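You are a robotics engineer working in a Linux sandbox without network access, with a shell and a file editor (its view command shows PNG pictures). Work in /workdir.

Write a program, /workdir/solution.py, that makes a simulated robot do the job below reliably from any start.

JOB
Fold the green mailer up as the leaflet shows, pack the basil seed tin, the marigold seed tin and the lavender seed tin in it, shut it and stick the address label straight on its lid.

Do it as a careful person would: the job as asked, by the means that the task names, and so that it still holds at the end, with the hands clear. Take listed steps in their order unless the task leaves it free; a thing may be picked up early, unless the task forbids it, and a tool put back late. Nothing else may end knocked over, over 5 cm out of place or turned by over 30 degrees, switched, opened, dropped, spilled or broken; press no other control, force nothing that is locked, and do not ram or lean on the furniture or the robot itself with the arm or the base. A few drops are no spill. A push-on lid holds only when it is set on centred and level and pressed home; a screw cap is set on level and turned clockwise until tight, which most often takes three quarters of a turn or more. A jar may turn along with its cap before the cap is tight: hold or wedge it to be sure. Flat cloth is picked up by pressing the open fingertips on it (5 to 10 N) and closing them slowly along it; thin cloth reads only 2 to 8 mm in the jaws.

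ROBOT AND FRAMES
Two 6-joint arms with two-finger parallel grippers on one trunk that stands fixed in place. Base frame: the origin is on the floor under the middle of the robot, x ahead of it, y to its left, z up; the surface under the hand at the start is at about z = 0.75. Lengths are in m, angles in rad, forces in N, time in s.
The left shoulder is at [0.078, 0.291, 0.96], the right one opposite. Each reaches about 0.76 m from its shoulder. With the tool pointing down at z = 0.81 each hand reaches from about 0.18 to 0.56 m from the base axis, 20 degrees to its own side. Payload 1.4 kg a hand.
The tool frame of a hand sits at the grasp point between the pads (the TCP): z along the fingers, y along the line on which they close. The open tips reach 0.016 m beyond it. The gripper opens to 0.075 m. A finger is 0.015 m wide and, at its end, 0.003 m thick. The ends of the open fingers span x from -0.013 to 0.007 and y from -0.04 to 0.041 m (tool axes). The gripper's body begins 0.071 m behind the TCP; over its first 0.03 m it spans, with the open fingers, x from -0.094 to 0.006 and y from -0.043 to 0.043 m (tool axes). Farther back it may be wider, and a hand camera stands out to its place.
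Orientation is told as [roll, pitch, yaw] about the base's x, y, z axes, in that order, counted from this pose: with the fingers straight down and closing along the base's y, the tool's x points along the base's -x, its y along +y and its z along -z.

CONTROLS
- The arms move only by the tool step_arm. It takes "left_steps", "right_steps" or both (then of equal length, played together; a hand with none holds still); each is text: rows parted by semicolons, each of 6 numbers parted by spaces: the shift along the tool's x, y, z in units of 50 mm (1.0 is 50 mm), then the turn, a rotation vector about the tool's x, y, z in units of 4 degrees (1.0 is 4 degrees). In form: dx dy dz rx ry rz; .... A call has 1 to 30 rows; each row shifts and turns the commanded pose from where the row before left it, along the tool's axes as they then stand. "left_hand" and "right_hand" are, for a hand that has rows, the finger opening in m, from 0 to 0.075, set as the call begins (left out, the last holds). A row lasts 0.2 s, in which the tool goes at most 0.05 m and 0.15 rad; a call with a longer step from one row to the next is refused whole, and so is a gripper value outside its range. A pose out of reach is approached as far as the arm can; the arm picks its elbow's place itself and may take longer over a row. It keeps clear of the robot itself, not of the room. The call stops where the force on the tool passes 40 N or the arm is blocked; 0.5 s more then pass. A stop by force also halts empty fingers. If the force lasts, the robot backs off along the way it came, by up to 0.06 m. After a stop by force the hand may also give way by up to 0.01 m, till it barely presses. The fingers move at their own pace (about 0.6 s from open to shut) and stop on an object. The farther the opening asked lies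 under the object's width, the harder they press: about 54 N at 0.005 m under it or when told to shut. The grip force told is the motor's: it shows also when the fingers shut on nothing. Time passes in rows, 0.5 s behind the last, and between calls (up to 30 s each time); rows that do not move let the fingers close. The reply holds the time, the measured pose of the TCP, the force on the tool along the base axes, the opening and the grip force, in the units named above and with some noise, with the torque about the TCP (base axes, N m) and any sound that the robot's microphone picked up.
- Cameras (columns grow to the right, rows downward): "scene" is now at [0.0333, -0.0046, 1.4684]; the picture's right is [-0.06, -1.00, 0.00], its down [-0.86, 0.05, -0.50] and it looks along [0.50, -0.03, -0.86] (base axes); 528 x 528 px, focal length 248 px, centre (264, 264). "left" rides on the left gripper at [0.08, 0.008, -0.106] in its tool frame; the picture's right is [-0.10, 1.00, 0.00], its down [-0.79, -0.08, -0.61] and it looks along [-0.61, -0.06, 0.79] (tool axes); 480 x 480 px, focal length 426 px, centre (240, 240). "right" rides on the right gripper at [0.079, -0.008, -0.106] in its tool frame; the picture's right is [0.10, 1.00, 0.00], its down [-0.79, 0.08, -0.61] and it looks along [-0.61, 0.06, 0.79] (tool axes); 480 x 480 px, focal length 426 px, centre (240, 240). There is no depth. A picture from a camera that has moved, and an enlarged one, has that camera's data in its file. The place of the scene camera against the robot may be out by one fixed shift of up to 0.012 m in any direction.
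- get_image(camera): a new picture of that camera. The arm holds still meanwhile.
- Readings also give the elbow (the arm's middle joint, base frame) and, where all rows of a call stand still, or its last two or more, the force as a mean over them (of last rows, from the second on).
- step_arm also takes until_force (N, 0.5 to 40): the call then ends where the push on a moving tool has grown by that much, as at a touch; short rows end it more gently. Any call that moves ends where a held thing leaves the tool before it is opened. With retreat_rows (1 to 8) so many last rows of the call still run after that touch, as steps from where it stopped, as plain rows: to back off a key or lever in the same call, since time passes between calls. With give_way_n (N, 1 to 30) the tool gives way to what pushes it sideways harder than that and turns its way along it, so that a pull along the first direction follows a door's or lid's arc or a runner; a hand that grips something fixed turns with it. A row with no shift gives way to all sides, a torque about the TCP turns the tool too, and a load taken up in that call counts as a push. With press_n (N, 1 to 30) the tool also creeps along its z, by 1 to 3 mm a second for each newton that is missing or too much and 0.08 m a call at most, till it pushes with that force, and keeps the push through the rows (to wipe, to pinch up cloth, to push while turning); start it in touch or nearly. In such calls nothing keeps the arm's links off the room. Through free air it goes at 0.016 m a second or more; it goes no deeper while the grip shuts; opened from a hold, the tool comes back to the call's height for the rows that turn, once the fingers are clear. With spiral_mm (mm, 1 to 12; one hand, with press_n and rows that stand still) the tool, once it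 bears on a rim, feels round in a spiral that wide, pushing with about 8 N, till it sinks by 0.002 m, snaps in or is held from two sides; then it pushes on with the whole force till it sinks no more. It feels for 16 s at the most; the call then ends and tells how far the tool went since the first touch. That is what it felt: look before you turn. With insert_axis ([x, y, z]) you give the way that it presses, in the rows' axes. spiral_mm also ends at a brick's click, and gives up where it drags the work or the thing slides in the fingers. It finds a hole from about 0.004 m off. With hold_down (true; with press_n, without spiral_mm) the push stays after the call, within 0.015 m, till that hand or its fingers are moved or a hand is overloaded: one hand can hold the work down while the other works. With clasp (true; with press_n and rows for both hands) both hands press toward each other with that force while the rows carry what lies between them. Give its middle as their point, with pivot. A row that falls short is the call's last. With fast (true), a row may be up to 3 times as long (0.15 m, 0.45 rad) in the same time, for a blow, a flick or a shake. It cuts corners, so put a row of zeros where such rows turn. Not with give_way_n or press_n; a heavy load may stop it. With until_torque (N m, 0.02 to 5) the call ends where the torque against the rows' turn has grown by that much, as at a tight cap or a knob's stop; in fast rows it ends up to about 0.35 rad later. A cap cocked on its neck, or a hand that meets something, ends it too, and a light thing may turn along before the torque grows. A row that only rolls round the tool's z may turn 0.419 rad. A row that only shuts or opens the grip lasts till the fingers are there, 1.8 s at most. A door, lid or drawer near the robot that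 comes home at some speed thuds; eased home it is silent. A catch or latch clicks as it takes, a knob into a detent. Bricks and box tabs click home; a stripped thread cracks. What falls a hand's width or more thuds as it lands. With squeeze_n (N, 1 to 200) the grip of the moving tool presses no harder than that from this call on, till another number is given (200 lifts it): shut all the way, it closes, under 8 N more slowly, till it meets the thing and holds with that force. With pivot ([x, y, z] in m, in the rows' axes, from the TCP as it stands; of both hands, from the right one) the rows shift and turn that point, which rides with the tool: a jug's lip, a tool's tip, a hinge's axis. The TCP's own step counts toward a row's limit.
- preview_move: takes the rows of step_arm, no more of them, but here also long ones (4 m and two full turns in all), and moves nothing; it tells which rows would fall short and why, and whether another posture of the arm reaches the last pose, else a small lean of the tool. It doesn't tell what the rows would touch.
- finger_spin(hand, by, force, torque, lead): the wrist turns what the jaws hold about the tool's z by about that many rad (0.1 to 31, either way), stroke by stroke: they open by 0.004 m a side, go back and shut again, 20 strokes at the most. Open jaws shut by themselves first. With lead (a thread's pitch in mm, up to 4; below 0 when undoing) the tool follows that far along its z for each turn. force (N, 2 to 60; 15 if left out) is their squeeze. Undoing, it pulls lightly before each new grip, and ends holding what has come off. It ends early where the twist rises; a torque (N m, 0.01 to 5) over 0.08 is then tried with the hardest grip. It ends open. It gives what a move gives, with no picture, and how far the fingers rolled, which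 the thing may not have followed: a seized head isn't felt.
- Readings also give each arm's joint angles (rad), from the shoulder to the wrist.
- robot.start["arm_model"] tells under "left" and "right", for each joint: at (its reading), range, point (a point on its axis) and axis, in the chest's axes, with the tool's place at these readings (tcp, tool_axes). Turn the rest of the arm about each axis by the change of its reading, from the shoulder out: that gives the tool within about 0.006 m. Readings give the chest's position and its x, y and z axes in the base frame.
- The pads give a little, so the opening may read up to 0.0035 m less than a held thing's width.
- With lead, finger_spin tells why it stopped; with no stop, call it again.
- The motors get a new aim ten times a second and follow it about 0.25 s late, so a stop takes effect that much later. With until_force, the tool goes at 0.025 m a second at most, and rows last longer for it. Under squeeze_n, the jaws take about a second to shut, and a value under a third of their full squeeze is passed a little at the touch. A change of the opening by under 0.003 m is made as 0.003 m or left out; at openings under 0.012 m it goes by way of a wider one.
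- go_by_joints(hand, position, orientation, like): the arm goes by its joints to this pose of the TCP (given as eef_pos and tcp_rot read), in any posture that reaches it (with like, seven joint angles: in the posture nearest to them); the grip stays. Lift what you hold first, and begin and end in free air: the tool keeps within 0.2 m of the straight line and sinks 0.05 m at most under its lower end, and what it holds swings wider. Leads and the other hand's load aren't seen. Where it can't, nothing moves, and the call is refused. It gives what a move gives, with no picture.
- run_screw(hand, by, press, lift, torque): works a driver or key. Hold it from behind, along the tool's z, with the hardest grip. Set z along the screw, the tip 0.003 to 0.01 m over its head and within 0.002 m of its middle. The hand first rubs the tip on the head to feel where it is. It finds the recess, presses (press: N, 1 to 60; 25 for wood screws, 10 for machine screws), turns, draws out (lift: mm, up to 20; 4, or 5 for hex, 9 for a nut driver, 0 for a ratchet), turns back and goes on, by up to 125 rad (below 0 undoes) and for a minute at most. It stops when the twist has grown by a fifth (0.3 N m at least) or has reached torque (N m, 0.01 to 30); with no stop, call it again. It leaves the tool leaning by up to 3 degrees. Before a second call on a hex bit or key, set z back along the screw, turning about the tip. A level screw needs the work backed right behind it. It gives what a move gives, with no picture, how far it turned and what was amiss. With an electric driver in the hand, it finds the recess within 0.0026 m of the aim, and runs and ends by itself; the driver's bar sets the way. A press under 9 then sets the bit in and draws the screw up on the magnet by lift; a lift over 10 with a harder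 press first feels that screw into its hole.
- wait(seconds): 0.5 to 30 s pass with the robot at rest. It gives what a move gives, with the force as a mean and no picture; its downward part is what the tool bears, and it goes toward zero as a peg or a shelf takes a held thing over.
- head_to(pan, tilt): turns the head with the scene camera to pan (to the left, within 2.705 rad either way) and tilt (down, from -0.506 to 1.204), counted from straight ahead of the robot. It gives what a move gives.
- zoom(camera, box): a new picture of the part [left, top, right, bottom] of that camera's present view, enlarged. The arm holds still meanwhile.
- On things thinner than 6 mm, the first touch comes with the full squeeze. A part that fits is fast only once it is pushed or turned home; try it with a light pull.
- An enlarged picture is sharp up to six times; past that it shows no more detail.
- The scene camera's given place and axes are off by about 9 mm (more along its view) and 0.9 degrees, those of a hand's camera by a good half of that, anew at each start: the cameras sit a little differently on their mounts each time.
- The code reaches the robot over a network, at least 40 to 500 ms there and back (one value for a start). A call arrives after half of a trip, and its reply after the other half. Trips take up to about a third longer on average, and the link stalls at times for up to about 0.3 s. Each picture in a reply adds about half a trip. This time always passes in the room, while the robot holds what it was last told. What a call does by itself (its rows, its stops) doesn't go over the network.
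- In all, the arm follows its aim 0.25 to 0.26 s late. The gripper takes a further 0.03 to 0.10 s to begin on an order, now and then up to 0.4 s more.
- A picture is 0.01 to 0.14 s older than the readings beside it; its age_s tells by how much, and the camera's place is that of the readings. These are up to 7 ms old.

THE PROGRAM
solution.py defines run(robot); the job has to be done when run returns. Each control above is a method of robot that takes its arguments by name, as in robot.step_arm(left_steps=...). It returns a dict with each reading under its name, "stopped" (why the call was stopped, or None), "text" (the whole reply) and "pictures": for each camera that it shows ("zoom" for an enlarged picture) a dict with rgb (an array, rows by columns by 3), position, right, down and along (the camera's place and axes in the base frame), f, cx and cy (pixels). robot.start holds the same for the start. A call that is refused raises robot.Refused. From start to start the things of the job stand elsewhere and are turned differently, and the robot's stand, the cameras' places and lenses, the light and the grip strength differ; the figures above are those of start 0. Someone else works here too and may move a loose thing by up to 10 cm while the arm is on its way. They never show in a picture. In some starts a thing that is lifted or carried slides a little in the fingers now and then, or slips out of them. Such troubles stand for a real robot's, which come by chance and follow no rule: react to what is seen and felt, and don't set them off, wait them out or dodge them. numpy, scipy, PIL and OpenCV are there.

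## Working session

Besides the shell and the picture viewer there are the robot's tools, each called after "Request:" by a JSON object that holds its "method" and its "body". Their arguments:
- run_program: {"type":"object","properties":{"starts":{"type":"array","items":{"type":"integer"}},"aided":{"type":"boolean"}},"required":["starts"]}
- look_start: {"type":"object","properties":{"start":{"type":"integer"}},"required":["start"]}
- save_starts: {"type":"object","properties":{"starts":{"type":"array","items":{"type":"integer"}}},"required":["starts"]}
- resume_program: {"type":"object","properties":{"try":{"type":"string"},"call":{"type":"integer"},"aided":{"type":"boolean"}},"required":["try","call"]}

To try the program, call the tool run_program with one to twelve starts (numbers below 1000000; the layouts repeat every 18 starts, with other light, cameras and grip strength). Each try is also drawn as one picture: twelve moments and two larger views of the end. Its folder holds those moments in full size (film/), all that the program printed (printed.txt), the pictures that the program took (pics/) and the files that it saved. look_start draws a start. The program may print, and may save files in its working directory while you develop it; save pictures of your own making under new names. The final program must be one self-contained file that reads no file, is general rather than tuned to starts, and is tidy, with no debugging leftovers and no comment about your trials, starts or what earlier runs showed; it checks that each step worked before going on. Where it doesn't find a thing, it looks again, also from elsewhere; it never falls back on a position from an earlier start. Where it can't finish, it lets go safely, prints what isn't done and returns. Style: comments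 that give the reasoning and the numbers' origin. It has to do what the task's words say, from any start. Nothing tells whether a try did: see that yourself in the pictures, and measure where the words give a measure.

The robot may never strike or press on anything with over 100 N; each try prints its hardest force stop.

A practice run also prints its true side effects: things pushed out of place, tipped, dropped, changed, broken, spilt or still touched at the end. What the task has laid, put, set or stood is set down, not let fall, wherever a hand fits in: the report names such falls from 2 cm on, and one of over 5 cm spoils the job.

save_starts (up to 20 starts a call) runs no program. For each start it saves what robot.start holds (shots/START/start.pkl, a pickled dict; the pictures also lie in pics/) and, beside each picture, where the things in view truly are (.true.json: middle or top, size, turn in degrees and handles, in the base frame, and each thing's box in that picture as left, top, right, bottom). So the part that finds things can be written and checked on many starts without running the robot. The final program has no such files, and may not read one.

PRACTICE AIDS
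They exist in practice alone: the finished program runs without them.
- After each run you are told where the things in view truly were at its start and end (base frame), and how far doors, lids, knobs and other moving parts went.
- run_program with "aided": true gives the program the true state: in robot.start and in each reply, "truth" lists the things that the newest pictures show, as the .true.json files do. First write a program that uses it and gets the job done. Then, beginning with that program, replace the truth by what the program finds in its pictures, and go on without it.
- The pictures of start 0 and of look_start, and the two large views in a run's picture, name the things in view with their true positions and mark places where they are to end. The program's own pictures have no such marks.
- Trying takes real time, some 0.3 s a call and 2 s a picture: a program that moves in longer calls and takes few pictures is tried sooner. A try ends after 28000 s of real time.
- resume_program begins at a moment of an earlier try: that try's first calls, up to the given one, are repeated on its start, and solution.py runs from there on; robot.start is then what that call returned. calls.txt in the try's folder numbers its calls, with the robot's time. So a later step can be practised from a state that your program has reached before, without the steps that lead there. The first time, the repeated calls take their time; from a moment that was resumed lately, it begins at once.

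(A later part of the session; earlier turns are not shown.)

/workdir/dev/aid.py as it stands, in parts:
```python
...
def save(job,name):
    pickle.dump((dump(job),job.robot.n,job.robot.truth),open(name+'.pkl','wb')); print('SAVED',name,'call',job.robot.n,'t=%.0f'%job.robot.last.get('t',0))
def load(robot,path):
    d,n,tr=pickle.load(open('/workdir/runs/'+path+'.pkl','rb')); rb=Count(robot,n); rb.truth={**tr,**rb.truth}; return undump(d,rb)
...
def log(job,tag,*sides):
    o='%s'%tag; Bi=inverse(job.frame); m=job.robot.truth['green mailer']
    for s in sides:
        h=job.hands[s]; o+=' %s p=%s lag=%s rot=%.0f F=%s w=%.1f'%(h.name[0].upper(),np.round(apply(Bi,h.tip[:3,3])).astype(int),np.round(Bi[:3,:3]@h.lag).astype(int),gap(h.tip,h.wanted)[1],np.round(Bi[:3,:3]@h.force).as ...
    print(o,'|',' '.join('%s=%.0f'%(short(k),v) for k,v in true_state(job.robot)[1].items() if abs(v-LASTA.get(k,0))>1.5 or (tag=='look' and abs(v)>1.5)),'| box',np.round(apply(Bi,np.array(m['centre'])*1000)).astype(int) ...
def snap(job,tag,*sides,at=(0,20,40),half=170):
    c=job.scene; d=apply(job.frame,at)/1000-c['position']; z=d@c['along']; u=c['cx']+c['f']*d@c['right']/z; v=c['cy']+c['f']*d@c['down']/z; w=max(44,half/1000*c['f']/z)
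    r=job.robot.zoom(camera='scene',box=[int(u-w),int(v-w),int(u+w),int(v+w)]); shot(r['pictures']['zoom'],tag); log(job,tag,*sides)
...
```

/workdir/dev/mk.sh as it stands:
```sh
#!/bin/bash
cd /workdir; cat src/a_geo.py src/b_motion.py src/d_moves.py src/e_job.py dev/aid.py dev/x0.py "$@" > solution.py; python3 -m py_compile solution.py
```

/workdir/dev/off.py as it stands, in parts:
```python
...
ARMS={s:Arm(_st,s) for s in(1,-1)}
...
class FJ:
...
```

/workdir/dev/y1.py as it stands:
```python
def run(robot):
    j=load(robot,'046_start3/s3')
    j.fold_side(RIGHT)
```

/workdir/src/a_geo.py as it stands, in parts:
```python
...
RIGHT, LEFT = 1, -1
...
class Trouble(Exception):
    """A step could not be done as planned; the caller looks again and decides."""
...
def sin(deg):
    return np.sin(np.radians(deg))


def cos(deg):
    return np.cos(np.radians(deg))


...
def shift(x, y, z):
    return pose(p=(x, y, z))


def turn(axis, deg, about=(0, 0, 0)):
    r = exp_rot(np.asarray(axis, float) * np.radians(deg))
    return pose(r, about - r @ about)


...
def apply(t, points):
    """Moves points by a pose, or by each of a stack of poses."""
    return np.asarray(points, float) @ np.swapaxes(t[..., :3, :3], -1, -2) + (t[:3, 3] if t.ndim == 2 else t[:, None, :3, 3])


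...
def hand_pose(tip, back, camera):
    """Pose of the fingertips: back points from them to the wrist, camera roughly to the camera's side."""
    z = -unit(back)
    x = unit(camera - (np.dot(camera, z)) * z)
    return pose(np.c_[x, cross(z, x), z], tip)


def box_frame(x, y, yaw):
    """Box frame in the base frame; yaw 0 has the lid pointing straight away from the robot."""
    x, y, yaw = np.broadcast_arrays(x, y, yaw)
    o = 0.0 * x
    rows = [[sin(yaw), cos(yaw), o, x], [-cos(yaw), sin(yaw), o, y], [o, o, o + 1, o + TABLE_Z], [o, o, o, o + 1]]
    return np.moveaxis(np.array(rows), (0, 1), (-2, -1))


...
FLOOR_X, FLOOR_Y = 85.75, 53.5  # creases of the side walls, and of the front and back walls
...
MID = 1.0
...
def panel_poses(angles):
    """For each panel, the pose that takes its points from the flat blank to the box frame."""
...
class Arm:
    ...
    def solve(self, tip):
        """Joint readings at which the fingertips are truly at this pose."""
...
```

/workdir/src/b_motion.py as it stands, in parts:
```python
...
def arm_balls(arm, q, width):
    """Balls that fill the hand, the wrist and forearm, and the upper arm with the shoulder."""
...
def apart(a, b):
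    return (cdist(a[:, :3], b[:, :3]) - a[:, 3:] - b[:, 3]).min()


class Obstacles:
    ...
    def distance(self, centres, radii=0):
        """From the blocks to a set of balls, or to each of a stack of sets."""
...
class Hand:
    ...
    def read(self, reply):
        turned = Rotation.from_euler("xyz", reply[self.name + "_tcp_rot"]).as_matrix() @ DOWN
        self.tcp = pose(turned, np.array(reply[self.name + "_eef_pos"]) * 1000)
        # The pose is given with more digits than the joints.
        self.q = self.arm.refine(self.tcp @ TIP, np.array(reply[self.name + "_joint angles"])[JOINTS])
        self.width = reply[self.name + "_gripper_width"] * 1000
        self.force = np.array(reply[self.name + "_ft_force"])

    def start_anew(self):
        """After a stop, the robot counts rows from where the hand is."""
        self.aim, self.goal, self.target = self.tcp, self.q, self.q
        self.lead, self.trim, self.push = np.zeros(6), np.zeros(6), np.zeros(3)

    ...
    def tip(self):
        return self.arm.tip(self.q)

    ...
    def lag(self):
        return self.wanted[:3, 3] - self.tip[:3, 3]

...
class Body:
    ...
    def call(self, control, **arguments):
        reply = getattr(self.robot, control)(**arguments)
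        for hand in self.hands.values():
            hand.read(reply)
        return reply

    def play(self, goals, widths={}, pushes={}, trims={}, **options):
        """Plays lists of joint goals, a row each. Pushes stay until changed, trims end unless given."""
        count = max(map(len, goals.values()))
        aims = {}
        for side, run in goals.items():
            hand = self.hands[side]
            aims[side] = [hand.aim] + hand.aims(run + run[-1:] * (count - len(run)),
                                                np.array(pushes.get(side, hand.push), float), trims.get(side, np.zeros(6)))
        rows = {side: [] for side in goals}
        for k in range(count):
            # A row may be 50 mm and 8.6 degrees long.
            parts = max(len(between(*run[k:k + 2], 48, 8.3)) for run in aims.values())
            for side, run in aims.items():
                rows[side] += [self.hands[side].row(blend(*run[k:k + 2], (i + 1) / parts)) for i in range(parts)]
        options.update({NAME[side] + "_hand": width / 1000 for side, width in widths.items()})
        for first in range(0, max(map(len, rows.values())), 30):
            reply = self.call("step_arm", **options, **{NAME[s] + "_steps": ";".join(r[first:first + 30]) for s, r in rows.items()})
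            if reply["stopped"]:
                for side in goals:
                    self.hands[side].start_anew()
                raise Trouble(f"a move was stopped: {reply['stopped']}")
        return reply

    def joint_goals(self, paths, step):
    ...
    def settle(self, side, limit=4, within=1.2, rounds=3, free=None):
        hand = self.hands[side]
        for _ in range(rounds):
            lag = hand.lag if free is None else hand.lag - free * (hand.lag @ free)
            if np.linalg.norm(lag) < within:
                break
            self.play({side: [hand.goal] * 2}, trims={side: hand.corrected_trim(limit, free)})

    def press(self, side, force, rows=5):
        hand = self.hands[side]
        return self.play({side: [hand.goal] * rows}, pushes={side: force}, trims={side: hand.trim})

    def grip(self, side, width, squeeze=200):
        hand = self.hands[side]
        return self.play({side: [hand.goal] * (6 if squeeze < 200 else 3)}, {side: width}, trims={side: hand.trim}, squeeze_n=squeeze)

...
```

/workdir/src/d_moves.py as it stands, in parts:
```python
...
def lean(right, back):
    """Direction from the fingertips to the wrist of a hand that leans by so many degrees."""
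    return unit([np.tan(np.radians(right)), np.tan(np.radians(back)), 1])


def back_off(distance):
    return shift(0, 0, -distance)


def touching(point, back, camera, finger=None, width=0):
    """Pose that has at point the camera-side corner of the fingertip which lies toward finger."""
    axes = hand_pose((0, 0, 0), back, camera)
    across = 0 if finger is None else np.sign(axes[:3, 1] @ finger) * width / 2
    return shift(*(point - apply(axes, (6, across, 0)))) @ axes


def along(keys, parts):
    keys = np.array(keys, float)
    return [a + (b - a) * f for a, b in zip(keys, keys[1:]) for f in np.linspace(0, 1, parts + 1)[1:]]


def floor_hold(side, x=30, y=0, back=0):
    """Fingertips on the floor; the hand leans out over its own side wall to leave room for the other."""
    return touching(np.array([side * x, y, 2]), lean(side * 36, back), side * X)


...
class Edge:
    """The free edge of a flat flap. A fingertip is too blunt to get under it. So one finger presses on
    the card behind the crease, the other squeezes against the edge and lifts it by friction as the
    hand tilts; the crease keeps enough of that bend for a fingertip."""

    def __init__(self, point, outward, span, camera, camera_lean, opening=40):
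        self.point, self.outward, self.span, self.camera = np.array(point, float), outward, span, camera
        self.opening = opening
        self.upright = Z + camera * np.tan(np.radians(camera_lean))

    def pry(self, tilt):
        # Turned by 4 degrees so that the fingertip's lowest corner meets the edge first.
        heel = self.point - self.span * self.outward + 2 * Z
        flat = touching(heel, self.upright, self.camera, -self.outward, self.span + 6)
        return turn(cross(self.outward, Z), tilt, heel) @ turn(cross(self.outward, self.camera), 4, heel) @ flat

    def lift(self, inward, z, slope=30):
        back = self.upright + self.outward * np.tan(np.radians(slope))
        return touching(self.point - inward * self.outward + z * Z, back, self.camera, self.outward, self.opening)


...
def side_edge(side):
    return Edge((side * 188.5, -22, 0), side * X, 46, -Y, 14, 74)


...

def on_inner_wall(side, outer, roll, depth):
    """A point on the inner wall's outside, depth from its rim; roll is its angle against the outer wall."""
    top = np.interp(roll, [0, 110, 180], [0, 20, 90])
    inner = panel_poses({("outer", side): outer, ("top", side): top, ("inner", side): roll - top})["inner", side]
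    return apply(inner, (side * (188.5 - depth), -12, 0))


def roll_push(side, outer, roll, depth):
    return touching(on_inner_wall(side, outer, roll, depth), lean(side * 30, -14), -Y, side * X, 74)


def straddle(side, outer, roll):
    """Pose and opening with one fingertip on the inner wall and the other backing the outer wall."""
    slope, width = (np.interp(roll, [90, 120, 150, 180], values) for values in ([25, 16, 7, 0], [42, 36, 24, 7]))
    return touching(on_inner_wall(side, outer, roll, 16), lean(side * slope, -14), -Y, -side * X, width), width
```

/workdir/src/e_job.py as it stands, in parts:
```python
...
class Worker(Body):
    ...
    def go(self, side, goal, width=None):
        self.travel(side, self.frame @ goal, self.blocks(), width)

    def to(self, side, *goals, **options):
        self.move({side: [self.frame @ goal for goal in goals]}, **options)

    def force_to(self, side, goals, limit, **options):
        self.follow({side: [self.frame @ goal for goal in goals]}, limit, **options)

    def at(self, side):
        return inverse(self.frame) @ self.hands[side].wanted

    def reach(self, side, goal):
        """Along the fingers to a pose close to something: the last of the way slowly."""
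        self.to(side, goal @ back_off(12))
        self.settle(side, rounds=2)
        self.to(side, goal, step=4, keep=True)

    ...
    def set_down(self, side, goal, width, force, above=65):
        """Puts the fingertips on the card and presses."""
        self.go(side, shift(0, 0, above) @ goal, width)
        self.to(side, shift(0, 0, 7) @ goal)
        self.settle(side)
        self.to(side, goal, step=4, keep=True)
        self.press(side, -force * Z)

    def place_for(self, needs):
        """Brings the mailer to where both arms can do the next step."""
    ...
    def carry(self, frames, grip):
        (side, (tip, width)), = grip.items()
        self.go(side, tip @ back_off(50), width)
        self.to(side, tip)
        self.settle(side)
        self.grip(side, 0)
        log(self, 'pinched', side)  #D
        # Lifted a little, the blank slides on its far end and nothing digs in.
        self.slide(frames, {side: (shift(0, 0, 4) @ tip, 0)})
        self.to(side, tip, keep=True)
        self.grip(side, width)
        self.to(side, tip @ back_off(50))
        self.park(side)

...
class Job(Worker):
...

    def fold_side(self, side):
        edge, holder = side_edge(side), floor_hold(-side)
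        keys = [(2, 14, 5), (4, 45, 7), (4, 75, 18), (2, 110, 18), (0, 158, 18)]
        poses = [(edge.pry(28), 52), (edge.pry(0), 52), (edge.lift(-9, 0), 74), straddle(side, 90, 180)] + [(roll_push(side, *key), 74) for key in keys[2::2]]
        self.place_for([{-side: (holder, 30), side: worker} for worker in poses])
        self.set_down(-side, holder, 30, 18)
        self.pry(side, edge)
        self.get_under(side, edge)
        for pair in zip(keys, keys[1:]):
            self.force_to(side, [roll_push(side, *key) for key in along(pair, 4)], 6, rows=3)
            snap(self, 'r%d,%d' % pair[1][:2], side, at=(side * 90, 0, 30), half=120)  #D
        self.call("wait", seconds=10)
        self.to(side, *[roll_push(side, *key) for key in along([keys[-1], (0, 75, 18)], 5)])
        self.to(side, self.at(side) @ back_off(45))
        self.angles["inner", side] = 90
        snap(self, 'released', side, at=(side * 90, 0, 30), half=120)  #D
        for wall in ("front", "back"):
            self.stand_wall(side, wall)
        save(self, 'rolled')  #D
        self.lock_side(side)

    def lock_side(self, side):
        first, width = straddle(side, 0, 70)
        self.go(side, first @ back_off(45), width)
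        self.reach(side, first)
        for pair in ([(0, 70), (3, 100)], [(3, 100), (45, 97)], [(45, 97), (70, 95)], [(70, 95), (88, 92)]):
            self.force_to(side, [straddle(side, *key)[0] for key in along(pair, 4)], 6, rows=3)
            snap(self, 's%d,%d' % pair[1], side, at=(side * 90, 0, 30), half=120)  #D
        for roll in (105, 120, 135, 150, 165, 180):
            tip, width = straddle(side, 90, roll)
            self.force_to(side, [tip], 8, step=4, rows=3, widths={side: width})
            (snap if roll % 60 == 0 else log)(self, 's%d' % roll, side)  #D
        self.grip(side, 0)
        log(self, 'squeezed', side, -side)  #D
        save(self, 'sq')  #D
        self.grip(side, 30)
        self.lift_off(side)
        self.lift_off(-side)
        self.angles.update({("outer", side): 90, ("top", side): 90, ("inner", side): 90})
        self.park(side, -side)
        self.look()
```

View /workdir/runs/050_start3/m0.png

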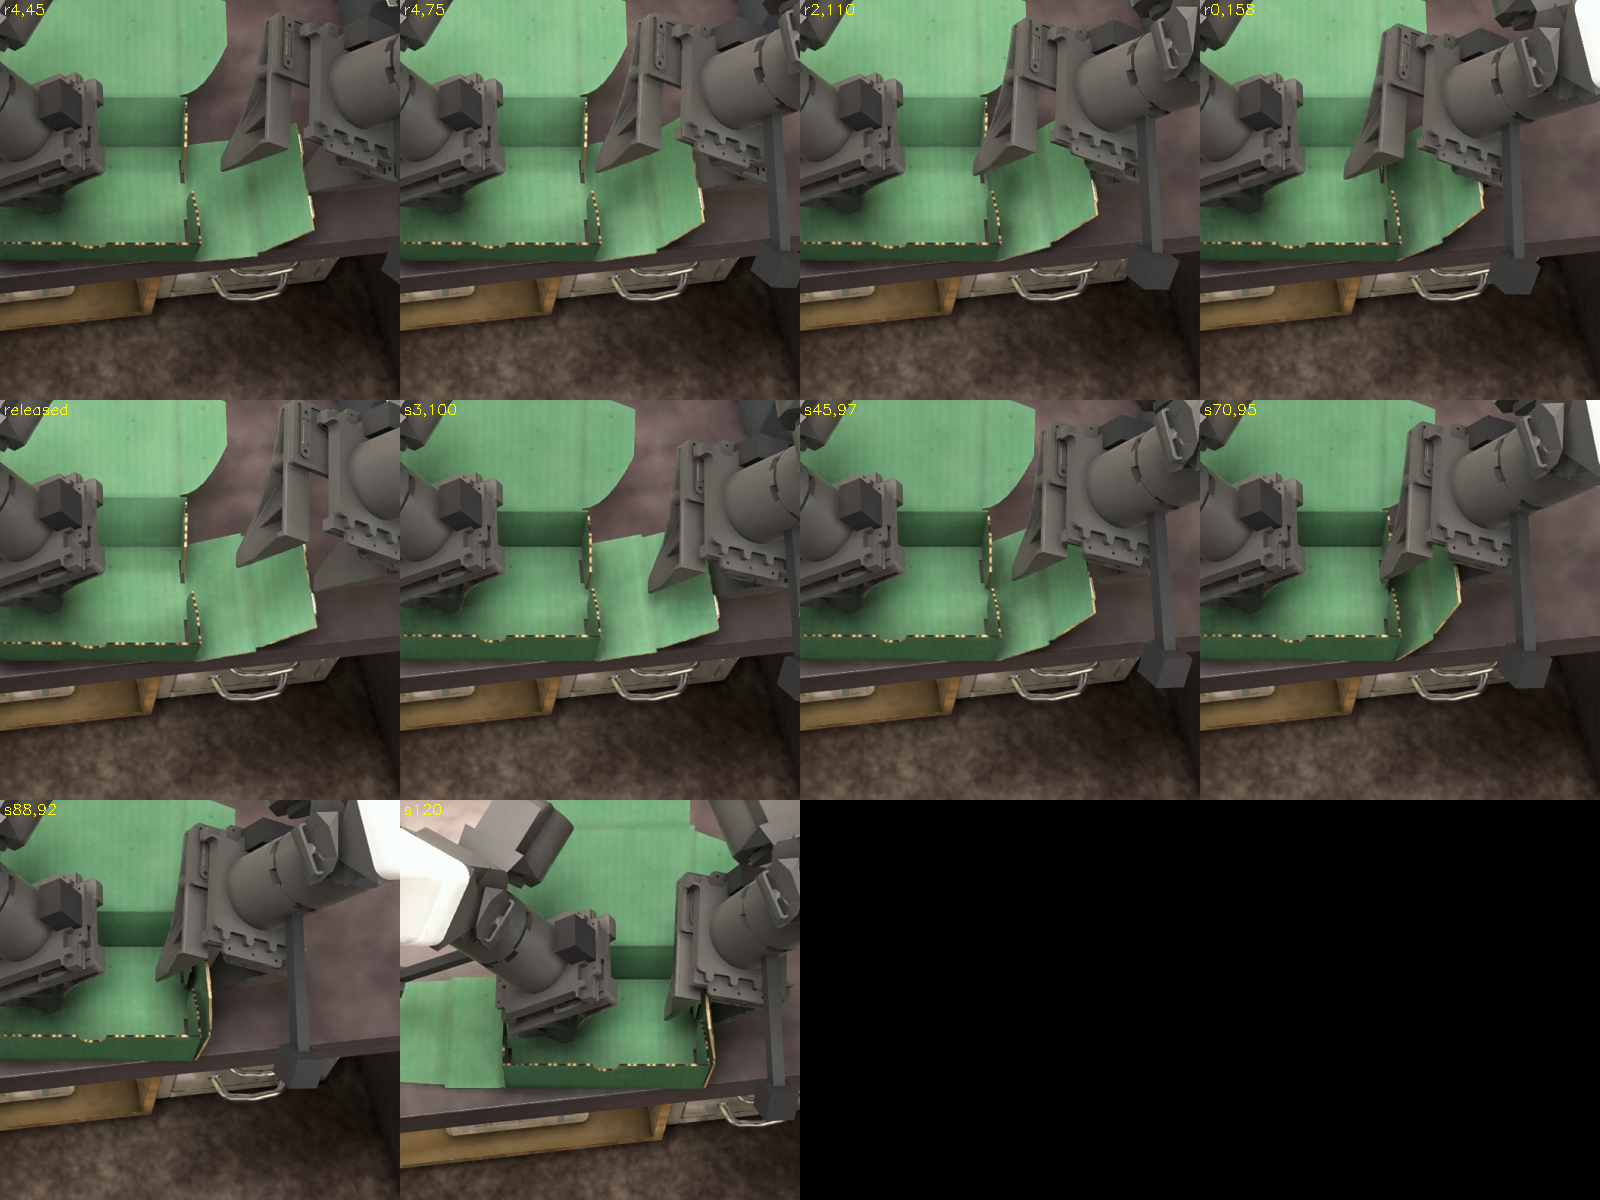

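```bash
cd /workdir && python3 - <<'E'
s=open('src/d_moves.py').read()
s=s.replace("side * X, 46, -Y, 14, 74)","side * X, 46, -Y, 14)")
s=s.replace("camera_lean, opening=40):","camera_lean):").replace("        self.opening = opening\n","").replace('''for a fingertip."""

    def __init__(self, point''','''for a fingertip."""
    opening = 40

    def __init__(self, point''')
i=s.index('def roll_push'); j=s.index('def straddle')
s=s[:i]+'''def rim_push(side, roll, overlap, off=0):
    """Shut, upright fingers with the inner wall's rim on their back, so much above the tip. Pushed
    edgewise like this, the inner wall rises and the outer wall stays flat."""
    return touching(on_inner_wall(side, 0, roll, 0) + (side * (3.5 + off), 0, -overlap), lean(0, -14), -Y)


def face_push(side, roll):
    return touching(on_inner_wall(side, 0, roll, 19), lean(side * 25, -14), -Y, -side * X, 6)


'''+s[j:]
open('src/d_moves.py','w').write(s)
s=open('src/e_job.py').read()
i=s.index('    def fold_side'); j=s.index('        self.angles["inner", side] = 90')
s=s[:i]+'''    def fold_side(self, side):
        edge, holder = side_edge(side), floor_hold(-side)
        poses = (edge.pry(28), 52), (edge.pry(0), 52), (rim_push(side, 9, 6, 9), 0), (face_push(side, 100), 0), straddle(side, 70, 95), straddle(side, 90, 180)
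        self.place_for([{-side: (holder, 30), side: worker} for worker in poses])
        self.set_down(-side, holder, 30, 18)
        self.pry(side, edge)
        beside = rim_push(side, 9, 6, 9)
        self.to(side, shift(0, 0, 25) @ beside, widths={side: 0})
        self.to(side, shift(0, 0, 6) @ beside)
        self.settle(side)
        self.to(side, shift(0, 0, -5) @ beside, step=4, keep=True)
        z = float(np.clip(-3 - self.hands[side].lag[2], -3, 3))
        log(self, 'touch z=%.1f' % z, side)  #D
        self.to(side, shift(0, 0, z) @ beside, keep=True)
        self.force_to(side, [shift(0, 0, z) @ rim_push(side, 9, 6)], 4, step=4, free=Z)
        self.press(side, -4 * side * self.frame[:3, 0])
        log(self, 'at rim', side)  #D
        self.force_to(side, [rim_push(side, roll, 6) for roll in range(15, 51, 7)], 8)
        log(self, 'r50', side)  #D
        self.force_to(side, [rim_push(side, roll, 6) for roll in range(57, 80, 7)], 8, pushes={side: 0 * Z})
        snap(self, 'r78', side, at=(side * 90, 0, 30), half=120)  #D
        self.force_to(side, [rim_push(side, 80, 20, 2)], 8, step=5)
        snap(self, 'deep', side, at=(side * 90, 0, 30), half=120)  #D
        self.force_to(side, [face_push(side, 105)], 8, rows=3)
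        snap(self, 'r105', side, at=(side * 90, 0, 30), half=120)  #D
        self.force_to(side, [face_push(side, roll) for roll in range(115, 160, 11)], 8, rows=3)
        snap(self, 'r159', side, at=(side * 90, 0, 30), half=120)  #D
        self.call("wait", seconds=10)
        self.to(side, *[face_push(side, roll) for roll in range(145, 69, -15)])
        self.to(side, self.at(side) @ back_off(45))
'''+s[j:]
open('src/e_job.py','w').write(s)
s=open('src/b_motion.py').read()
s=s.replace('''                for side in goals:
                    self.hands[side].start_anew()
                raise Trouble(f"a move was stopped: {reply['stopped']}")''','''                for side in goals:
                    self.hands[side].start_anew()
                if "left the tool" in reply["stopped"]:
                    break
                raise Trouble(f"a move was stopped: {reply['stopped']}")''')
open('src/b_motion.py','w').write(s)
E
dev/mk.sh dev/y1.py
```

```text
(no output)
```

Request:
{"method": "resume_program", "body": {"try": "046_start3", "call": 309, "aided": true}}

```text
start 3: the program ran to its end; ended at 781 s after 126 calls; force stops 0; side effects: none; picture: runs/051_start3/film.png
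truly, at the start (base frame, m): green mailer middle [0.461, -0.066, 0.751], turned -93.0 degrees; basil seed tin middle [0.474, 0.274, 0.782], turned -87.0 degrees; green mailer inside top [0.465, -0.066, 0.752], turned -93.0 degrees; marigold seed tin middle [0.478, 0.198, 0.782], turned -87.0 degrees; lavender seed tin middle [0.55, 0.278, 0.782], turned -87.0 degrees; address label middle [0.524, -0.42, 0.825], turned -90.0 degrees; label feeder middle [0.56, -0.42, 0.787], turned -90.0 degrees; green mailer right inner wall middle [0.453, -0.231, 0.751], turned to 0.0 degrees (shut 90.0, open 0.0); green mailer right front ear middle [0.379, -0.168, 0.751], turned to -0.0 degrees (shut 90.0, open 0.0); green mailer right wall top middle [0.454, -0.204, 0.751], turned to 0.0 degrees (shut 90.0, open 0.0); seed tin tray middle [0.514, 0.238, 0.765], turned -87.0 degrees; green mailer right outer wall middle [0.455, -0.177, 0.751], turned to -0.0 degrees (shut 90.0, open 0.0); tomato seed tin middle [0.554, 0.202, 0.782], turned -87.0 degrees; green mailer right back ear middle [0.532, -0.176, 0.751], turned to 0.0 degrees (shut 90.0, open 0.0)
truly, at the end (base frame, m): green mailer middle [0.38, -0.092, 0.751], turned -97.0 degrees; basil seed tin middle [0.474, 0.274, 0.782], turned -87.0 degrees; green mailer inside top [0.384, -0.092, 0.752], turned -97.0 degrees; marigold seed tin middle [0.478, 0.198, 0.782], turned -87.0 degrees; lavender seed tin middle [0.55, 0.278, 0.782], turned -87.0 degrees; address label middle [0.524, -0.42, 0.825], turned -90.0 degrees; green mailer right inner wall middle [0.364, -0.232, 0.776], turned to 87.1 degrees (shut 90.0, open 0.0); green mailer right front ear middle [0.34, -0.171, 0.775], turned to 89.5 degrees (shut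 90.0, open 0.0); green mailer right wall top middle [0.364, -0.229, 0.752], turned to 1.0 degrees (shut 90.0, open 0.0); green mailer right lid wing middle [0.469, -0.199, 0.837], turned to 0.8 degrees (shut 90.0, open 0.0); green mailer right outer wall middle [0.367, -0.202, 0.751], turned to 0.7 degrees (shut 90.0, open 0.0); green mailer right back ear middle [0.403, -0.179, 0.777], turned to 89.6 degrees (shut 90.0, open 0.0); green mailer front wall middle [0.327, -0.086, 0.776], turned to 88.4 degrees (shut 90.0, open 0.0); seed tin tray middle [0.514, 0.238, 0.765], turned -87.0 degrees; green mailer lid middle [0.479, -0.104, 0.835], turned to -42.3 degrees (shut 90.0, open 0.0); green mailer back wall middle [0.436, -0.099, 0.776], turned to 83.3 degrees (shut 90.0, open 0.0)
truly, parts that move: green mailer right inner wall turns from 90 (shut) to 0 (open) degrees: 0 at the start, 0 to 146.5 on the way, 87.1 at the end; green mailer right front ear turns from 90 (shut) to 0 (open) degrees: -0 at the start, -0 to 91.6 on the way, 89.5 at the end; green mailer right wall top turns from 90 (shut) to 0 (open) degrees: 0 at the start, -4.5 to 11.3 on the way, 1 at the end; green mailer right outer wall turns from 90 (shut) to 0 (open) degrees: -0 at the start, -0.1 to 7.2 on the way, 0.7 at the end; green mailer right back ear turns from 90 (shut) to 0 (open) degrees: 0 at the start, 0 to 96.4 on the way, 89.6 at the end; green mailer right lid wing turns from 90 (shut) to 0 (open) degrees: 0.8 at the start, 0.8 to 0.8 on the way, 0.8 at the end; green mailer front wall turns from 90 (shut) to 0 (open) degrees: 81.8 at the start, 81.8 to 92 on the way, 88.4 at the end; green mailer back wall turns from 90 (shut) to 0 (open) degrees: 63 at the start, 63 to 92 on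 the way, 83.3 at the end
1] yaw -7 tilt 0
touch z=-0.5 R p=[200  -7   1] lag=[ 0  1 -2] rot=1 F=[ 0 -1  6] w=0.0 |  | box [0 0 1] yaw -7 tilt 0
at rim R p=[192  -6   3] lag=[-1  0 -1] rot=0 F=[ 6 -1  0] w=0.0 |  | box [0 0 1] yaw -7 tilt 0
r50 R p=[176  -5  35] lag=[-1 -1 -2] rot=1 F=[ 5 -1  3] w=0.0 | Ri=38 Rt=10 | box [0 0 1] yaw -7 tilt 0
r78 R p=[151  -6  46] lag=[ 4  0 -2] rot=1 F=[1 1 0] w=0.0 | Ri=75 | box [0 0 1] yaw -7 tilt 0
deep R p=[154 -10  30] lag=[1 4 1] rot=1 F=[0 0 2] w=0.0 | Ri=78 Rt=9 | box [0 0 1] yaw -7 tilt 0
r105 R p=[138  -7  30] lag=[-1  1  1] rot=1 F=[ 2 -1  1] w=0.0 | Ri=96 Ro=6 | box [0 0 1] yaw -7 tilt 0
r159 R p=[112  -5  18] lag=[ 2 -1 -2] rot=1 F=[ 1 -1  3] w=0.0 | Ri=145 Ro=2 | box [0 0 1] yaw -7 tilt 0
released R p=[175 -19  68] lag=[-2  3  1] rot=1 F=[-1 -1 -1] w=0.0 | Ri=87 Rt=1 | box [0 0 1] yaw -7 tilt 0
stood R p=[ 85 -26  26] lag=[-2  1  0] rot=1 F=[ 2 -3  0] w=1.1 | Rfe=90 front=92 | box [0 0 1] yaw -7 tilt 0
left R p=[ 86 -29  67] lag=[-2  4  4] rot=1 F=[ 0  1 -1] w=30.2 | front=89 | box [0 0 1] yaw -7 tilt 0
stood R p=[85 24 29] lag=[-1  0 -3] rot=0 F=[ 0 -1  7] w=1.1 | Rbe=90 back=92 | box [0 0 1] yaw -7 tilt 0
left R p=[86  4 65] lag=[-3  3  2] rot=1 F=[0 0 0] w=29.9 | back=83 | box [0 0 1] yaw -7 tilt 0
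SAVED rolled call 400 t=735
s3,100 R p=[151  -7  31] lag=[2 0 0] rot=1 F=[1 1 0] w=42.1 | Ri=108 Rt=3 | box [0 0 1] yaw -7 tilt 0
s45,97 R p=[119  -7  54] lag=[-1  1  1] rot=0 F=[ 1  0 -2] w=42.1 | Ri=93 Rt=1 | box [0 0 1] yaw -7 tilt 0
s70,95 R p=[91 -8 55] lag=[1 1 0] rot=1 F=[ 1 -2  1] w=42.1 | Ri=89 | box [0 0 1] yaw -7 tilt 0
s88,92 R p=[71 -4 51] lag=[ 2 -2 -2] rot=1 F=[1 0 0] w=42.1 | Ri=87 | box [0 0 1] yaw -7 tilt 0
s105 R p=[71 -7 42] lag=[1 1 0] rot=0 F=[ 1 -1  0] w=38.9 |  | box [0 0 1] yaw -7 tilt 0
s120 R p=[74 -7 35] lag=[-1  1  1] rot=0 F=[ 1 -1  1] w=36.0 |  | box [0 0 1] yaw -7 tilt 0
s135 R p=[74 -7 31] lag=[0 0 0] rot=0 F=[ 0 -1  1] w=29.9 |  | box [0 0 1] yaw -7 tilt 0
s150 R p=[76 -6 25] lag=[1 0 1] rot=0 F=[ 0 -1  0] w=24.1 |  | box [0 0 1] yaw -7 tilt 0
s165 R p=[81 -6 22] lag=[-1 -1  0] rot=0 F=[ 2 -2  1] w=15.8 |  | box [0 0 1] yaw -7 tilt 0
s180 R p=[84 -7 21] lag=[-1  0  0] rot=0 F=[ 1 -2  1] w=6.1 | Rfe=92 | box [0 0 1] yaw -7 tilt 0
squeezed R p=[85 -6 21] lag=[-2  0 -1] rot=1 F=[1 0 2] w=0.7 L p=[-27  -6   1] lag=[2 6 4] rot=1 F=[ 0  0 23] w=29.9 | Rfe=90 | box [0 0 1] yaw -7 tilt 0
SAVED sq call 427 t=766
look | Ri=87 Rfe=90 Rbe=90 Lfe=88 Lbe=98 front=88 back=83 lid=-42 tuck=5 | box [0 0 1] yaw -7 tilt 0
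```

```bash
cd /workdir && python3 - <<'E'
s=open('src/d_moves.py').read()
i=s.index('def on_inner_wall'); j=s.index('def rim_push')
s=s[:i]+'''def inner_wall(side, outer, roll):
    """roll is the angle of the inner wall against the outer one; the narrow top takes little of it."""
    return panel_poses({("outer", side): outer, ("top", side): roll / 8, ("inner", side): roll * 7 / 8})["inner", side]


def on_inner_wall(side, outer, roll, depth):
    return apply(inner_wall(side, outer, roll), (side * (188.5 - depth), -12, 0))


'''+s[j:]
i=s.index('def straddle')
s=s[:i]+'''def inner_grasp(side, outer, roll):
    return inner_wall(side, outer, roll) @ hand_pose((side * 166.5, -6, MID), (side * cos(14), -sin(14), 0), -Y)


def straddle(side, outer, height, slope, width):
    """The outer finger's tip on the outer wall, height from its crease; the other finger is over the box."""
    at = apply(turn(-side * Y, outer, (side * FLOOR_X, 0, MID)), (side * (FLOOR_X + height), -12, 0))
    return touching(at, lean(side * slope, -14), -Y, side * X, width)
'''
open('src/d_moves.py','w').write(s)
s=open('src/e_job.py').read()
s=s.replace("straddle(side, 70, 95), straddle(side, 90, 180)","(inner_grasp(side, 70, 50), 0), (straddle(side, 10, 44, 36, 74), 74), (straddle(side, 90, 18, 0, 7), 7)")
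i=s.index('    def lock_side'); j=s.index("        self.grip(side, 0)\n        log(self, 'squeezed', side, -side)")
s=s[:i]+'''    def lock_side(self, side):
        self.go(side, inner_grasp(side, 0, 86) @ back_off(45), 36)
        self.reach(side, inner_grasp(side, 0, 86))
        self.grip(side, 0)
        self.force_to(side, [inner_grasp(side, *key) for key in along([(0, 86), (70, 50)], 7)], 6, rows=3)
        snap(self, 'lifted', side, at=(side * 90, 0, 30), half=120)  #D
        self.call("wait", seconds=6)
        self.to(side, *[inner_grasp(side, *key) for key in along([(70, 50), (40, 84)], 4)])
        self.grip(side, 30)
        self.to(side, self.at(side) @ back_off(40))
        self.angles.update({("outer", side): 40, ("inner", side): 84})
        log(self, 'let go', side)  #D
        first = shift(side * 8, 0, 0) @ straddle(side, 18, 40, 36, 74)
        self.go(side, first @ back_off(60), 74)
        self.reach(side, first)
        snap(self, 'behind', side, at=(side * 90, 0, 30), half=120)  #D
        self.force_to(side, [straddle(side, outer, 37, 36, 74) for outer in range(20, 91, 10)], 6, rows=3)
        snap(self, 'upright', side, at=(side * 90, 0, 30), half=120)  #D
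        save(self, 'up')  #D
        for k, key in enumerate(along([(37, 36, 74), (37, 36, 56), (35, 25, 42), (25, 16, 36), (20, 7, 24), (18, 0, 7)], 2)):
            self.force_to(side, [straddle(side, 90, *key)], 8, step=4, rows=3, widths={side: key[2]})
            (snap if k % 2 else log)(self, 's%s' % key, side)  #D
'''+s[j:]
open('src/e_job.py','w').write(s)
open('dev/y1.py','w').write('''def run(robot):
    j=load(robot,'051_start3/rolled')
    j.lock_side(RIGHT)
''')
E
dev/mk.sh dev/y1.py
```

```text
(no output)
```

Request:
{"method": "resume_program", "body": {"try": "051_start3", "call": 400, "aided": true}}

```text
start 3: the program ran to its end; ended at 813 s after 52 calls; force stops 0; side effects: none; picture: runs/052_start3/film.png
truly, at the start (base frame, m): green mailer middle [0.461, -0.066, 0.751], turned -93.0 degrees; basil seed tin middle [0.474, 0.274, 0.782], turned -87.0 degrees; green mailer inside top [0.465, -0.066, 0.752], turned -93.0 degrees; marigold seed tin middle [0.478, 0.198, 0.782], turned -87.0 degrees; lavender seed tin middle [0.55, 0.278, 0.782], turned -87.0 degrees; address label middle [0.524, -0.42, 0.825], turned -90.0 degrees; label feeder middle [0.56, -0.42, 0.787], turned -90.0 degrees; green mailer right inner wall middle [0.453, -0.231, 0.751], turned to 0.0 degrees (shut 90.0, open 0.0); green mailer right front ear middle [0.379, -0.168, 0.751], turned to -0.0 degrees (shut 90.0, open 0.0); green mailer right wall top middle [0.454, -0.204, 0.751], turned to 0.0 degrees (shut 90.0, open 0.0); seed tin tray middle [0.514, 0.238, 0.765], turned -87.0 degrees; green mailer right outer wall middle [0.455, -0.177, 0.751], turned to -0.0 degrees (shut 90.0, open 0.0); tomato seed tin middle [0.554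, 0.202, 0.782], turned -87.0 degrees; green mailer right back ear middle [0.532, -0.176, 0.751], turned to 0.0 degrees (shut 90.0, open 0.0)
truly, at the end (base frame, m): green mailer middle [0.378, -0.092, 0.751], turned -98.0 degrees; basil seed tin middle [0.474, 0.274, 0.782], turned -87.0 degrees; green mailer inside top [0.382, -0.093, 0.752], turned -98.0 degrees; marigold seed tin middle [0.478, 0.198, 0.782], turned -87.0 degrees; lavender seed tin middle [0.55, 0.278, 0.782], turned -87.0 degrees; address label middle [0.524, -0.42, 0.825], turned -90.0 degrees; green mailer right wall top middle [0.362, -0.208, 0.793], turned to 25.3 degrees (shut 90.0, open 0.0); green mailer right inner wall middle [0.365, -0.185, 0.801], turned to 87.6 degrees (shut 90.0, open 0.0); green mailer right front ear middle [0.336, -0.171, 0.775], turned to 89.9 degrees (shut 90.0, open 0.0); green mailer right outer wall middle [0.364, -0.193, 0.771], turned to 51.8 degrees (shut 90.0, open 0.0); green mailer right lid wing middle [0.466, -0.201, 0.835], turned to 0.8 degrees (shut 90.0, open 0.0); green mailer front wall middle [0.325, -0.085, 0.776], turned to 88.5 degrees (shut 90.0, open 0.0); seed tin tray middle [0.514, 0.238, 0.765], turned -87.0 degrees; green mailer lid middle [0.478, -0.106, 0.834], turned to -42.8 degrees (shut 90.0, open 0.0); green mailer back wall middle [0.435, -0.1, 0.776], turned to 82.1 degrees (shut 90.0, open 0.0); green mailer tuck flap middle [0.534, -0.114, 0.882], turned to 4.8 degrees (shut 90.0, open 0.0)
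truly, parts that move: green mailer right inner wall turns from 90 (shut) to 0 (open) degrees: 0 at the start, 0 to 146.5 on the way, 87.6 at the end; green mailer right front ear turns from 90 (shut) to 0 (open) degrees: -0 at the start, -0 to 91.8 on the way, 89.9 at the end; green mailer right wall top turns from 90 (shut) to 0 (open) degrees: 0 at the start, -4.5 to 52.3 on the way, 25.3 at the end; green mailer right outer wall turns from 90 (shut) to 0 (open) degrees: -0 at the start, -0.1 to 90.6 on the way, 51.8 at the end; green mailer right back ear turns from 90 (shut) to 0 (open) degrees: 0 at the start, 0 to 96.4 on the way, 88.1 at the end; green mailer right lid wing turns from 90 (shut) to 0 (open) degrees: 0.8 at the start, 0.8 to 0.8 on the way, 0.8 at the end; green mailer front wall turns from 90 (shut) to 0 (open) degrees: 81.8 at the start, 81.8 to 92 on the way, 88.5 at the end; green mailer back wall turns from 90 (shut) to 0 (open) degrees: 63 at the start, 63 to 92 on the way, 82.1 at the end
omething, up to 18 N
lifted R p=[97 -8 76] lag=[-6  2 -1] rot=4 F=[ 4 -4 -3] w=1.1 | Ri=55 Rfe=90 Ro=62 Rbe=90 Lfe=88 Lbe=98 front=89 back=83 lid=-42 tuck=5 | box [-3 -1  3] yaw -8 tilt 2
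   SAYS 412 the right forearm leant on something, up to 15 N
   SAYS 413 the right forearm leant on something, up to 18 N
   SAYS 414 the right forearm leant on something, up to 12 N
   SAYS 415 the right forearm leant on something, up to 15 N
let go R p=[121 -28  98] lag=[-30  13  -7] rot=6 F=[ 4 -1  0] w=30.2 | Ri=74 Ro=33 | box [-3  0  1] yaw -9 tilt 0
   SAYS 416 the right forearm leant on something, up to 10 N
behind R p=[103  -6  35] lag=[-1  0  0] rot=0 F=[ 0 -1  1] w=73.4 |  | box [-3  0  1] yaw -9 tilt 0
upright R p=[59 -5 61] lag=[-1 -1  0] rot=1 F=[ 2  2 -1] w=73.4 | Ro=84 | box [-3  0  1] yaw -9 tilt 0
SAVED up call 425 t=778
s[37. 36. 65.] R p=[62 -5 59] lag=[-1 -1 -1] rot=1 F=[0 0 1] w=64.8 | Ro=89 | box [-3  0  1] yaw -9 tilt 0
s[37. 36. 56.] R p=[64 -6 56] lag=[ 0 -1  0] rot=0 F=[1 0 1] w=55.8 | Rfe=92 | box [-3  0  1] yaw -9 tilt 0
s[36.  30.5 49. ] R p=[65 -6 52] lag=[ 1  0 -1] rot=0 F=[ 1 -1 -2] w=48.6 | Ri=82 | box [-3  0  1] yaw -9 tilt 0
s[35. 25. 42.] R p=[68 -7 46] lag=[0 0 0] rot=0 F=[ 1 -1  0] w=41.8 | Ri=96 Rt=2 Ro=87 | box [-3  0  1] yaw -9 tilt 0
s[30.  20.5 39. ] R p=[69 -7 37] lag=[0 1 2] rot=0 F=[ 1 -2  1] w=38.9 | Ri=111 Rt=3 | box [-3  0  1] yaw -9 tilt 0
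s[25. 16. 36.] R p=[70 -7 32] lag=[0 1 0] rot=1 F=[ 1 -1  1] w=34.9 | Ri=121 | box [-3  0  1] yaw -9 tilt 0
s[22.5 11.5 30. ] R p=[72 -6 28] lag=[0 0 0] rot=1 F=[ 1 -2  1] w=31.0 | Ri=130 Rt=5 Ro=88 | box [-3  0  1] yaw -9 tilt 0
s[20.  7. 24.] R p=[73 -5 25] lag=[ 2 -1 -1] rot=1 F=[ 1 -2  2] w=24.1 | Ri=139 Ro=90 | box [-3  0  1] yaw -9 tilt 0
   SAYS 440 stopped in row 3 (right hand): the held thing left the tool; the commanded pose is now the measured one
s[19.   3.5 15.5] R p=[77 -5 24] lag=[0 0 0] rot=0 F=[1 1 1] w=15.5 | Ri=133 Rt=27 | box [-3  0  1] yaw -9 tilt 0
   SAYS 441 stopped in row 3 (right hand): the held thing left the tool; the commanded pose is now the measured one
s[18.  0.  7.] R p=[83 -6 21] lag=[0 0 0] rot=0 F=[ 1 -2  2] w=5.8 | Ri=128 Rfe=90 Rt=51 | box [-2  0  1] yaw -8 tilt 0
squeezed R p=[84 -6 22] lag=[-1  0 -1] rot=0 F=[0 0 1] w=5.0 L p=[-26   2  10] lag=[ 1 -2 -5] rot=2 F=[0 0 0] w=29.9 |  | box [-1  0  1] yaw -8 tilt 0
SAVED sq call 443 t=796
look | Ri=88 Rfe=90 Rt=25 Ro=52 Rbe=88 Lfe=88 Lbe=98 front=88 back=82 lid=-43 tuck=5 | box [ 0 -2  1] yaw -8 tilt 0
```

View /workdir/runs/052_start3/m0.png

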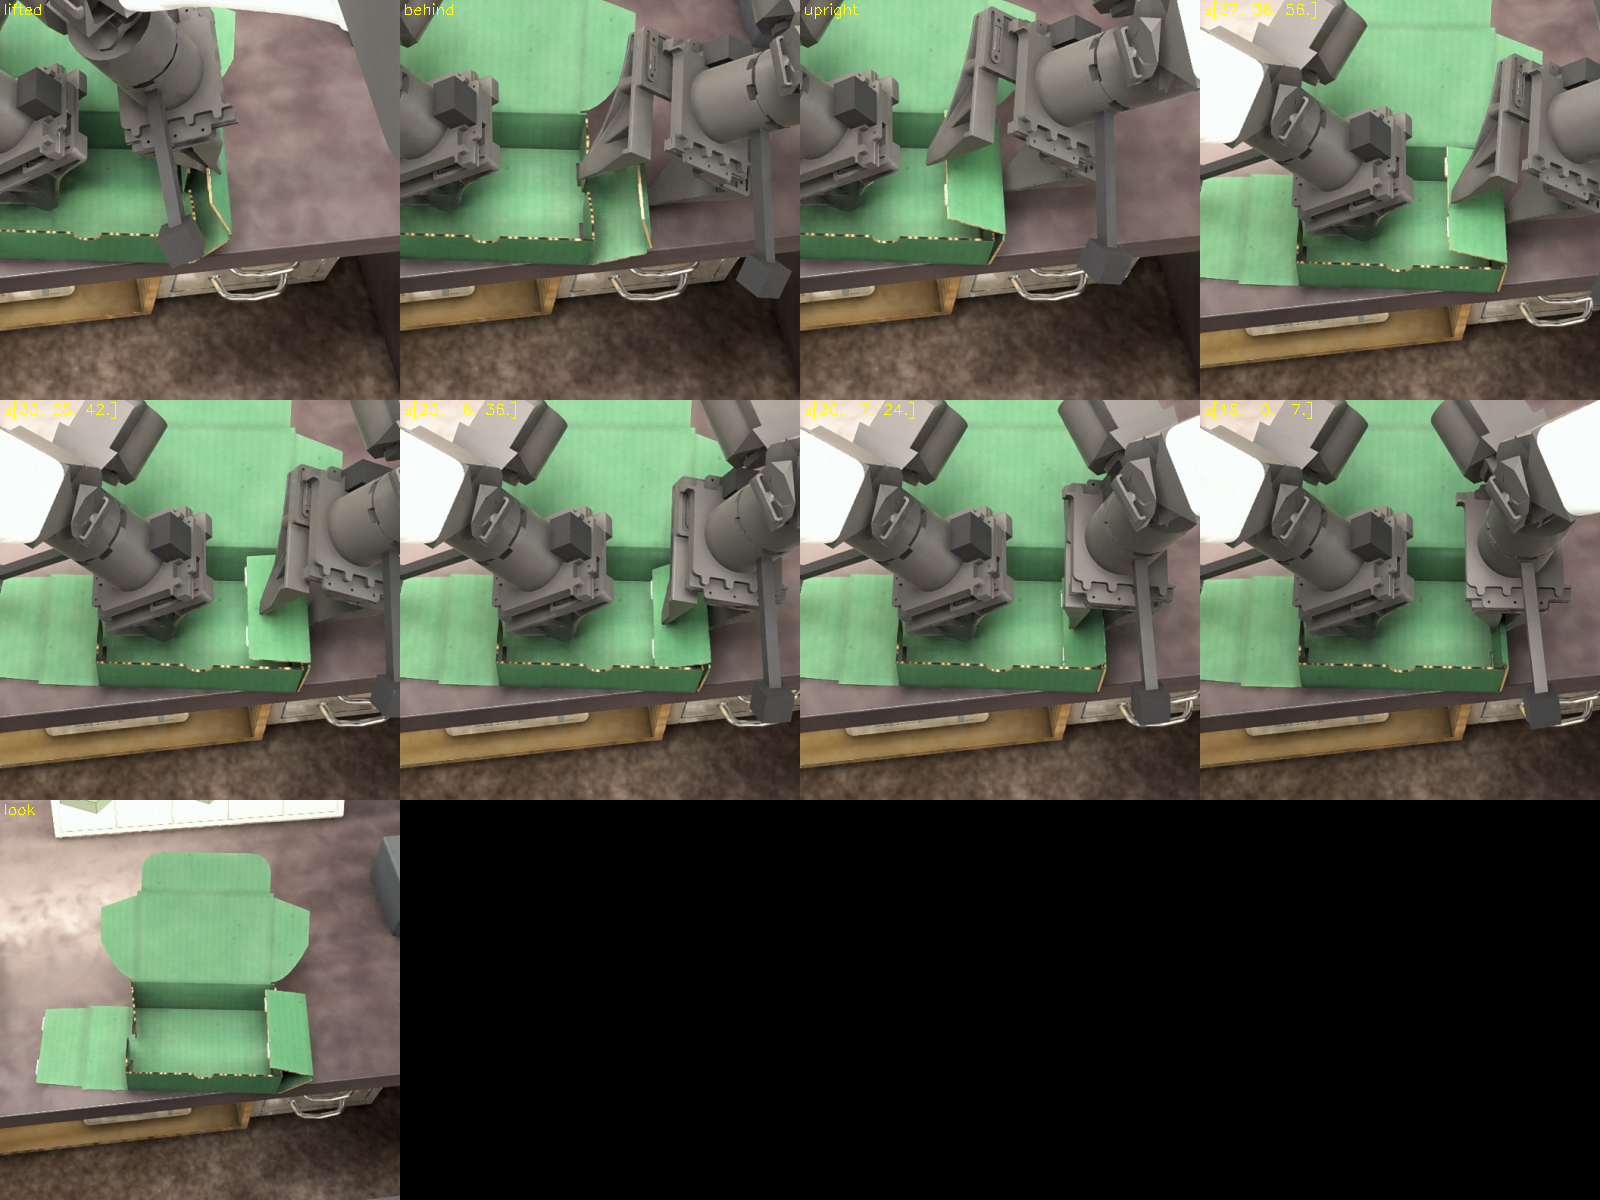

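```bash
cd /workdir && head -8 runs/052_start3/printed.txt | cut -c1-200; cat > /tmp/a.py <<'E'
exec(open('/workdir/dev/off.py').read())
F=box_frame(380,-92,-7)
hl=arm_balls(ARMS[-1],ARMS[-1].solve(F@floor_hold(-1)),30)
j=FJ(3); O=Obstacles(j.room)
for key in along([(0,86),(70,50),(40,84)],4):
    q=ARMS[1].solve(F@inner_grasp(1,*key)); hr=arm_balls(ARMS[1],q,0)
    print(key,[ [round(apart(a,b)) for b in hl] for a in hr], 'room',round(O.distance(hr[1][:,:3],hr[1][:,3])),q)
E
python3 /tmp/a.py
```

```text
   SAYS 409 the right forearm leant on something, up to 7 N
   SAYS 410 the right forearm leant on something, up to 18 N
lifted R p=[97 -8 76] lag=[-6  2 -1] rot=4 F=[ 4 -4 -3] w=1.1 | Ri=55 Rfe=90 Ro=62 Rbe=90 Lfe=88 Lbe=98 front=89 back=83 lid=-42 tuck=5 | box [-3 -1  3] yaw -8 tilt 2
   SAYS 412 the right forearm leant on something, up to 15 N
   SAYS 413 the right forearm leant on something, up to 18 N
   SAYS 414 the right forearm leant on something, up to 12 N
   SAYS 415 the right forearm leant on something, up to 15 N
let go R p=[121 -28  98] lag=[-30  13  -7] rot=6 F=[ 4 -1  0] w=30.2 | Ri=74 Ro=33 | box [-3  0  1] yaw -9 tilt 0
[17.5 77. ] [[73, 116, 367], [111, 111, 332], [294, 299, 374]] room 134 [0.29 0.31 2.18 0.45 1.74 0.39]
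[35. 68.] [[52, 89, 338], [89, 74, 300], [292, 290, 361]] room 148 [0.4  0.36 2.05 0.62 1.89 0.48]
[52.5 59. ] [[28, 58, 309], [68, 35, 266], [285, 268, 343]] room 160 [0.5  0.45 1.9  0.8  2.02 0.58]
[70. 50.] [[1, 21, 282], [32, -5, 234], [270, 239, 320]] room 167 [0.59 0.59 1.71 1.   2.12 0.7 ]
[62.5 58.5] [[3, 24, 288], [31, -5, 237], [270, 239, 320]] room 164 [0.59 0.59 1.72 0.99 2.14 0.69]
[55. 67.] [[5, 26, 294], [29, -4, 240], [269, 238, 320]] room 161 [0.58 0.6  1.74 0.98 2.15 0.69]
[47.5 75.5] [[7, 29, 299], [27, -4, 242], [268, 236, 320]] room 157 [0.58 0.61 1.75 0.97 2.17 0.68]
[40. 84.] [[7, 31, 305], [24, -4, 245], [266, 234, 319]] room 153 [0.57 0.62 1.76 0.95 2.18 0.68]
```

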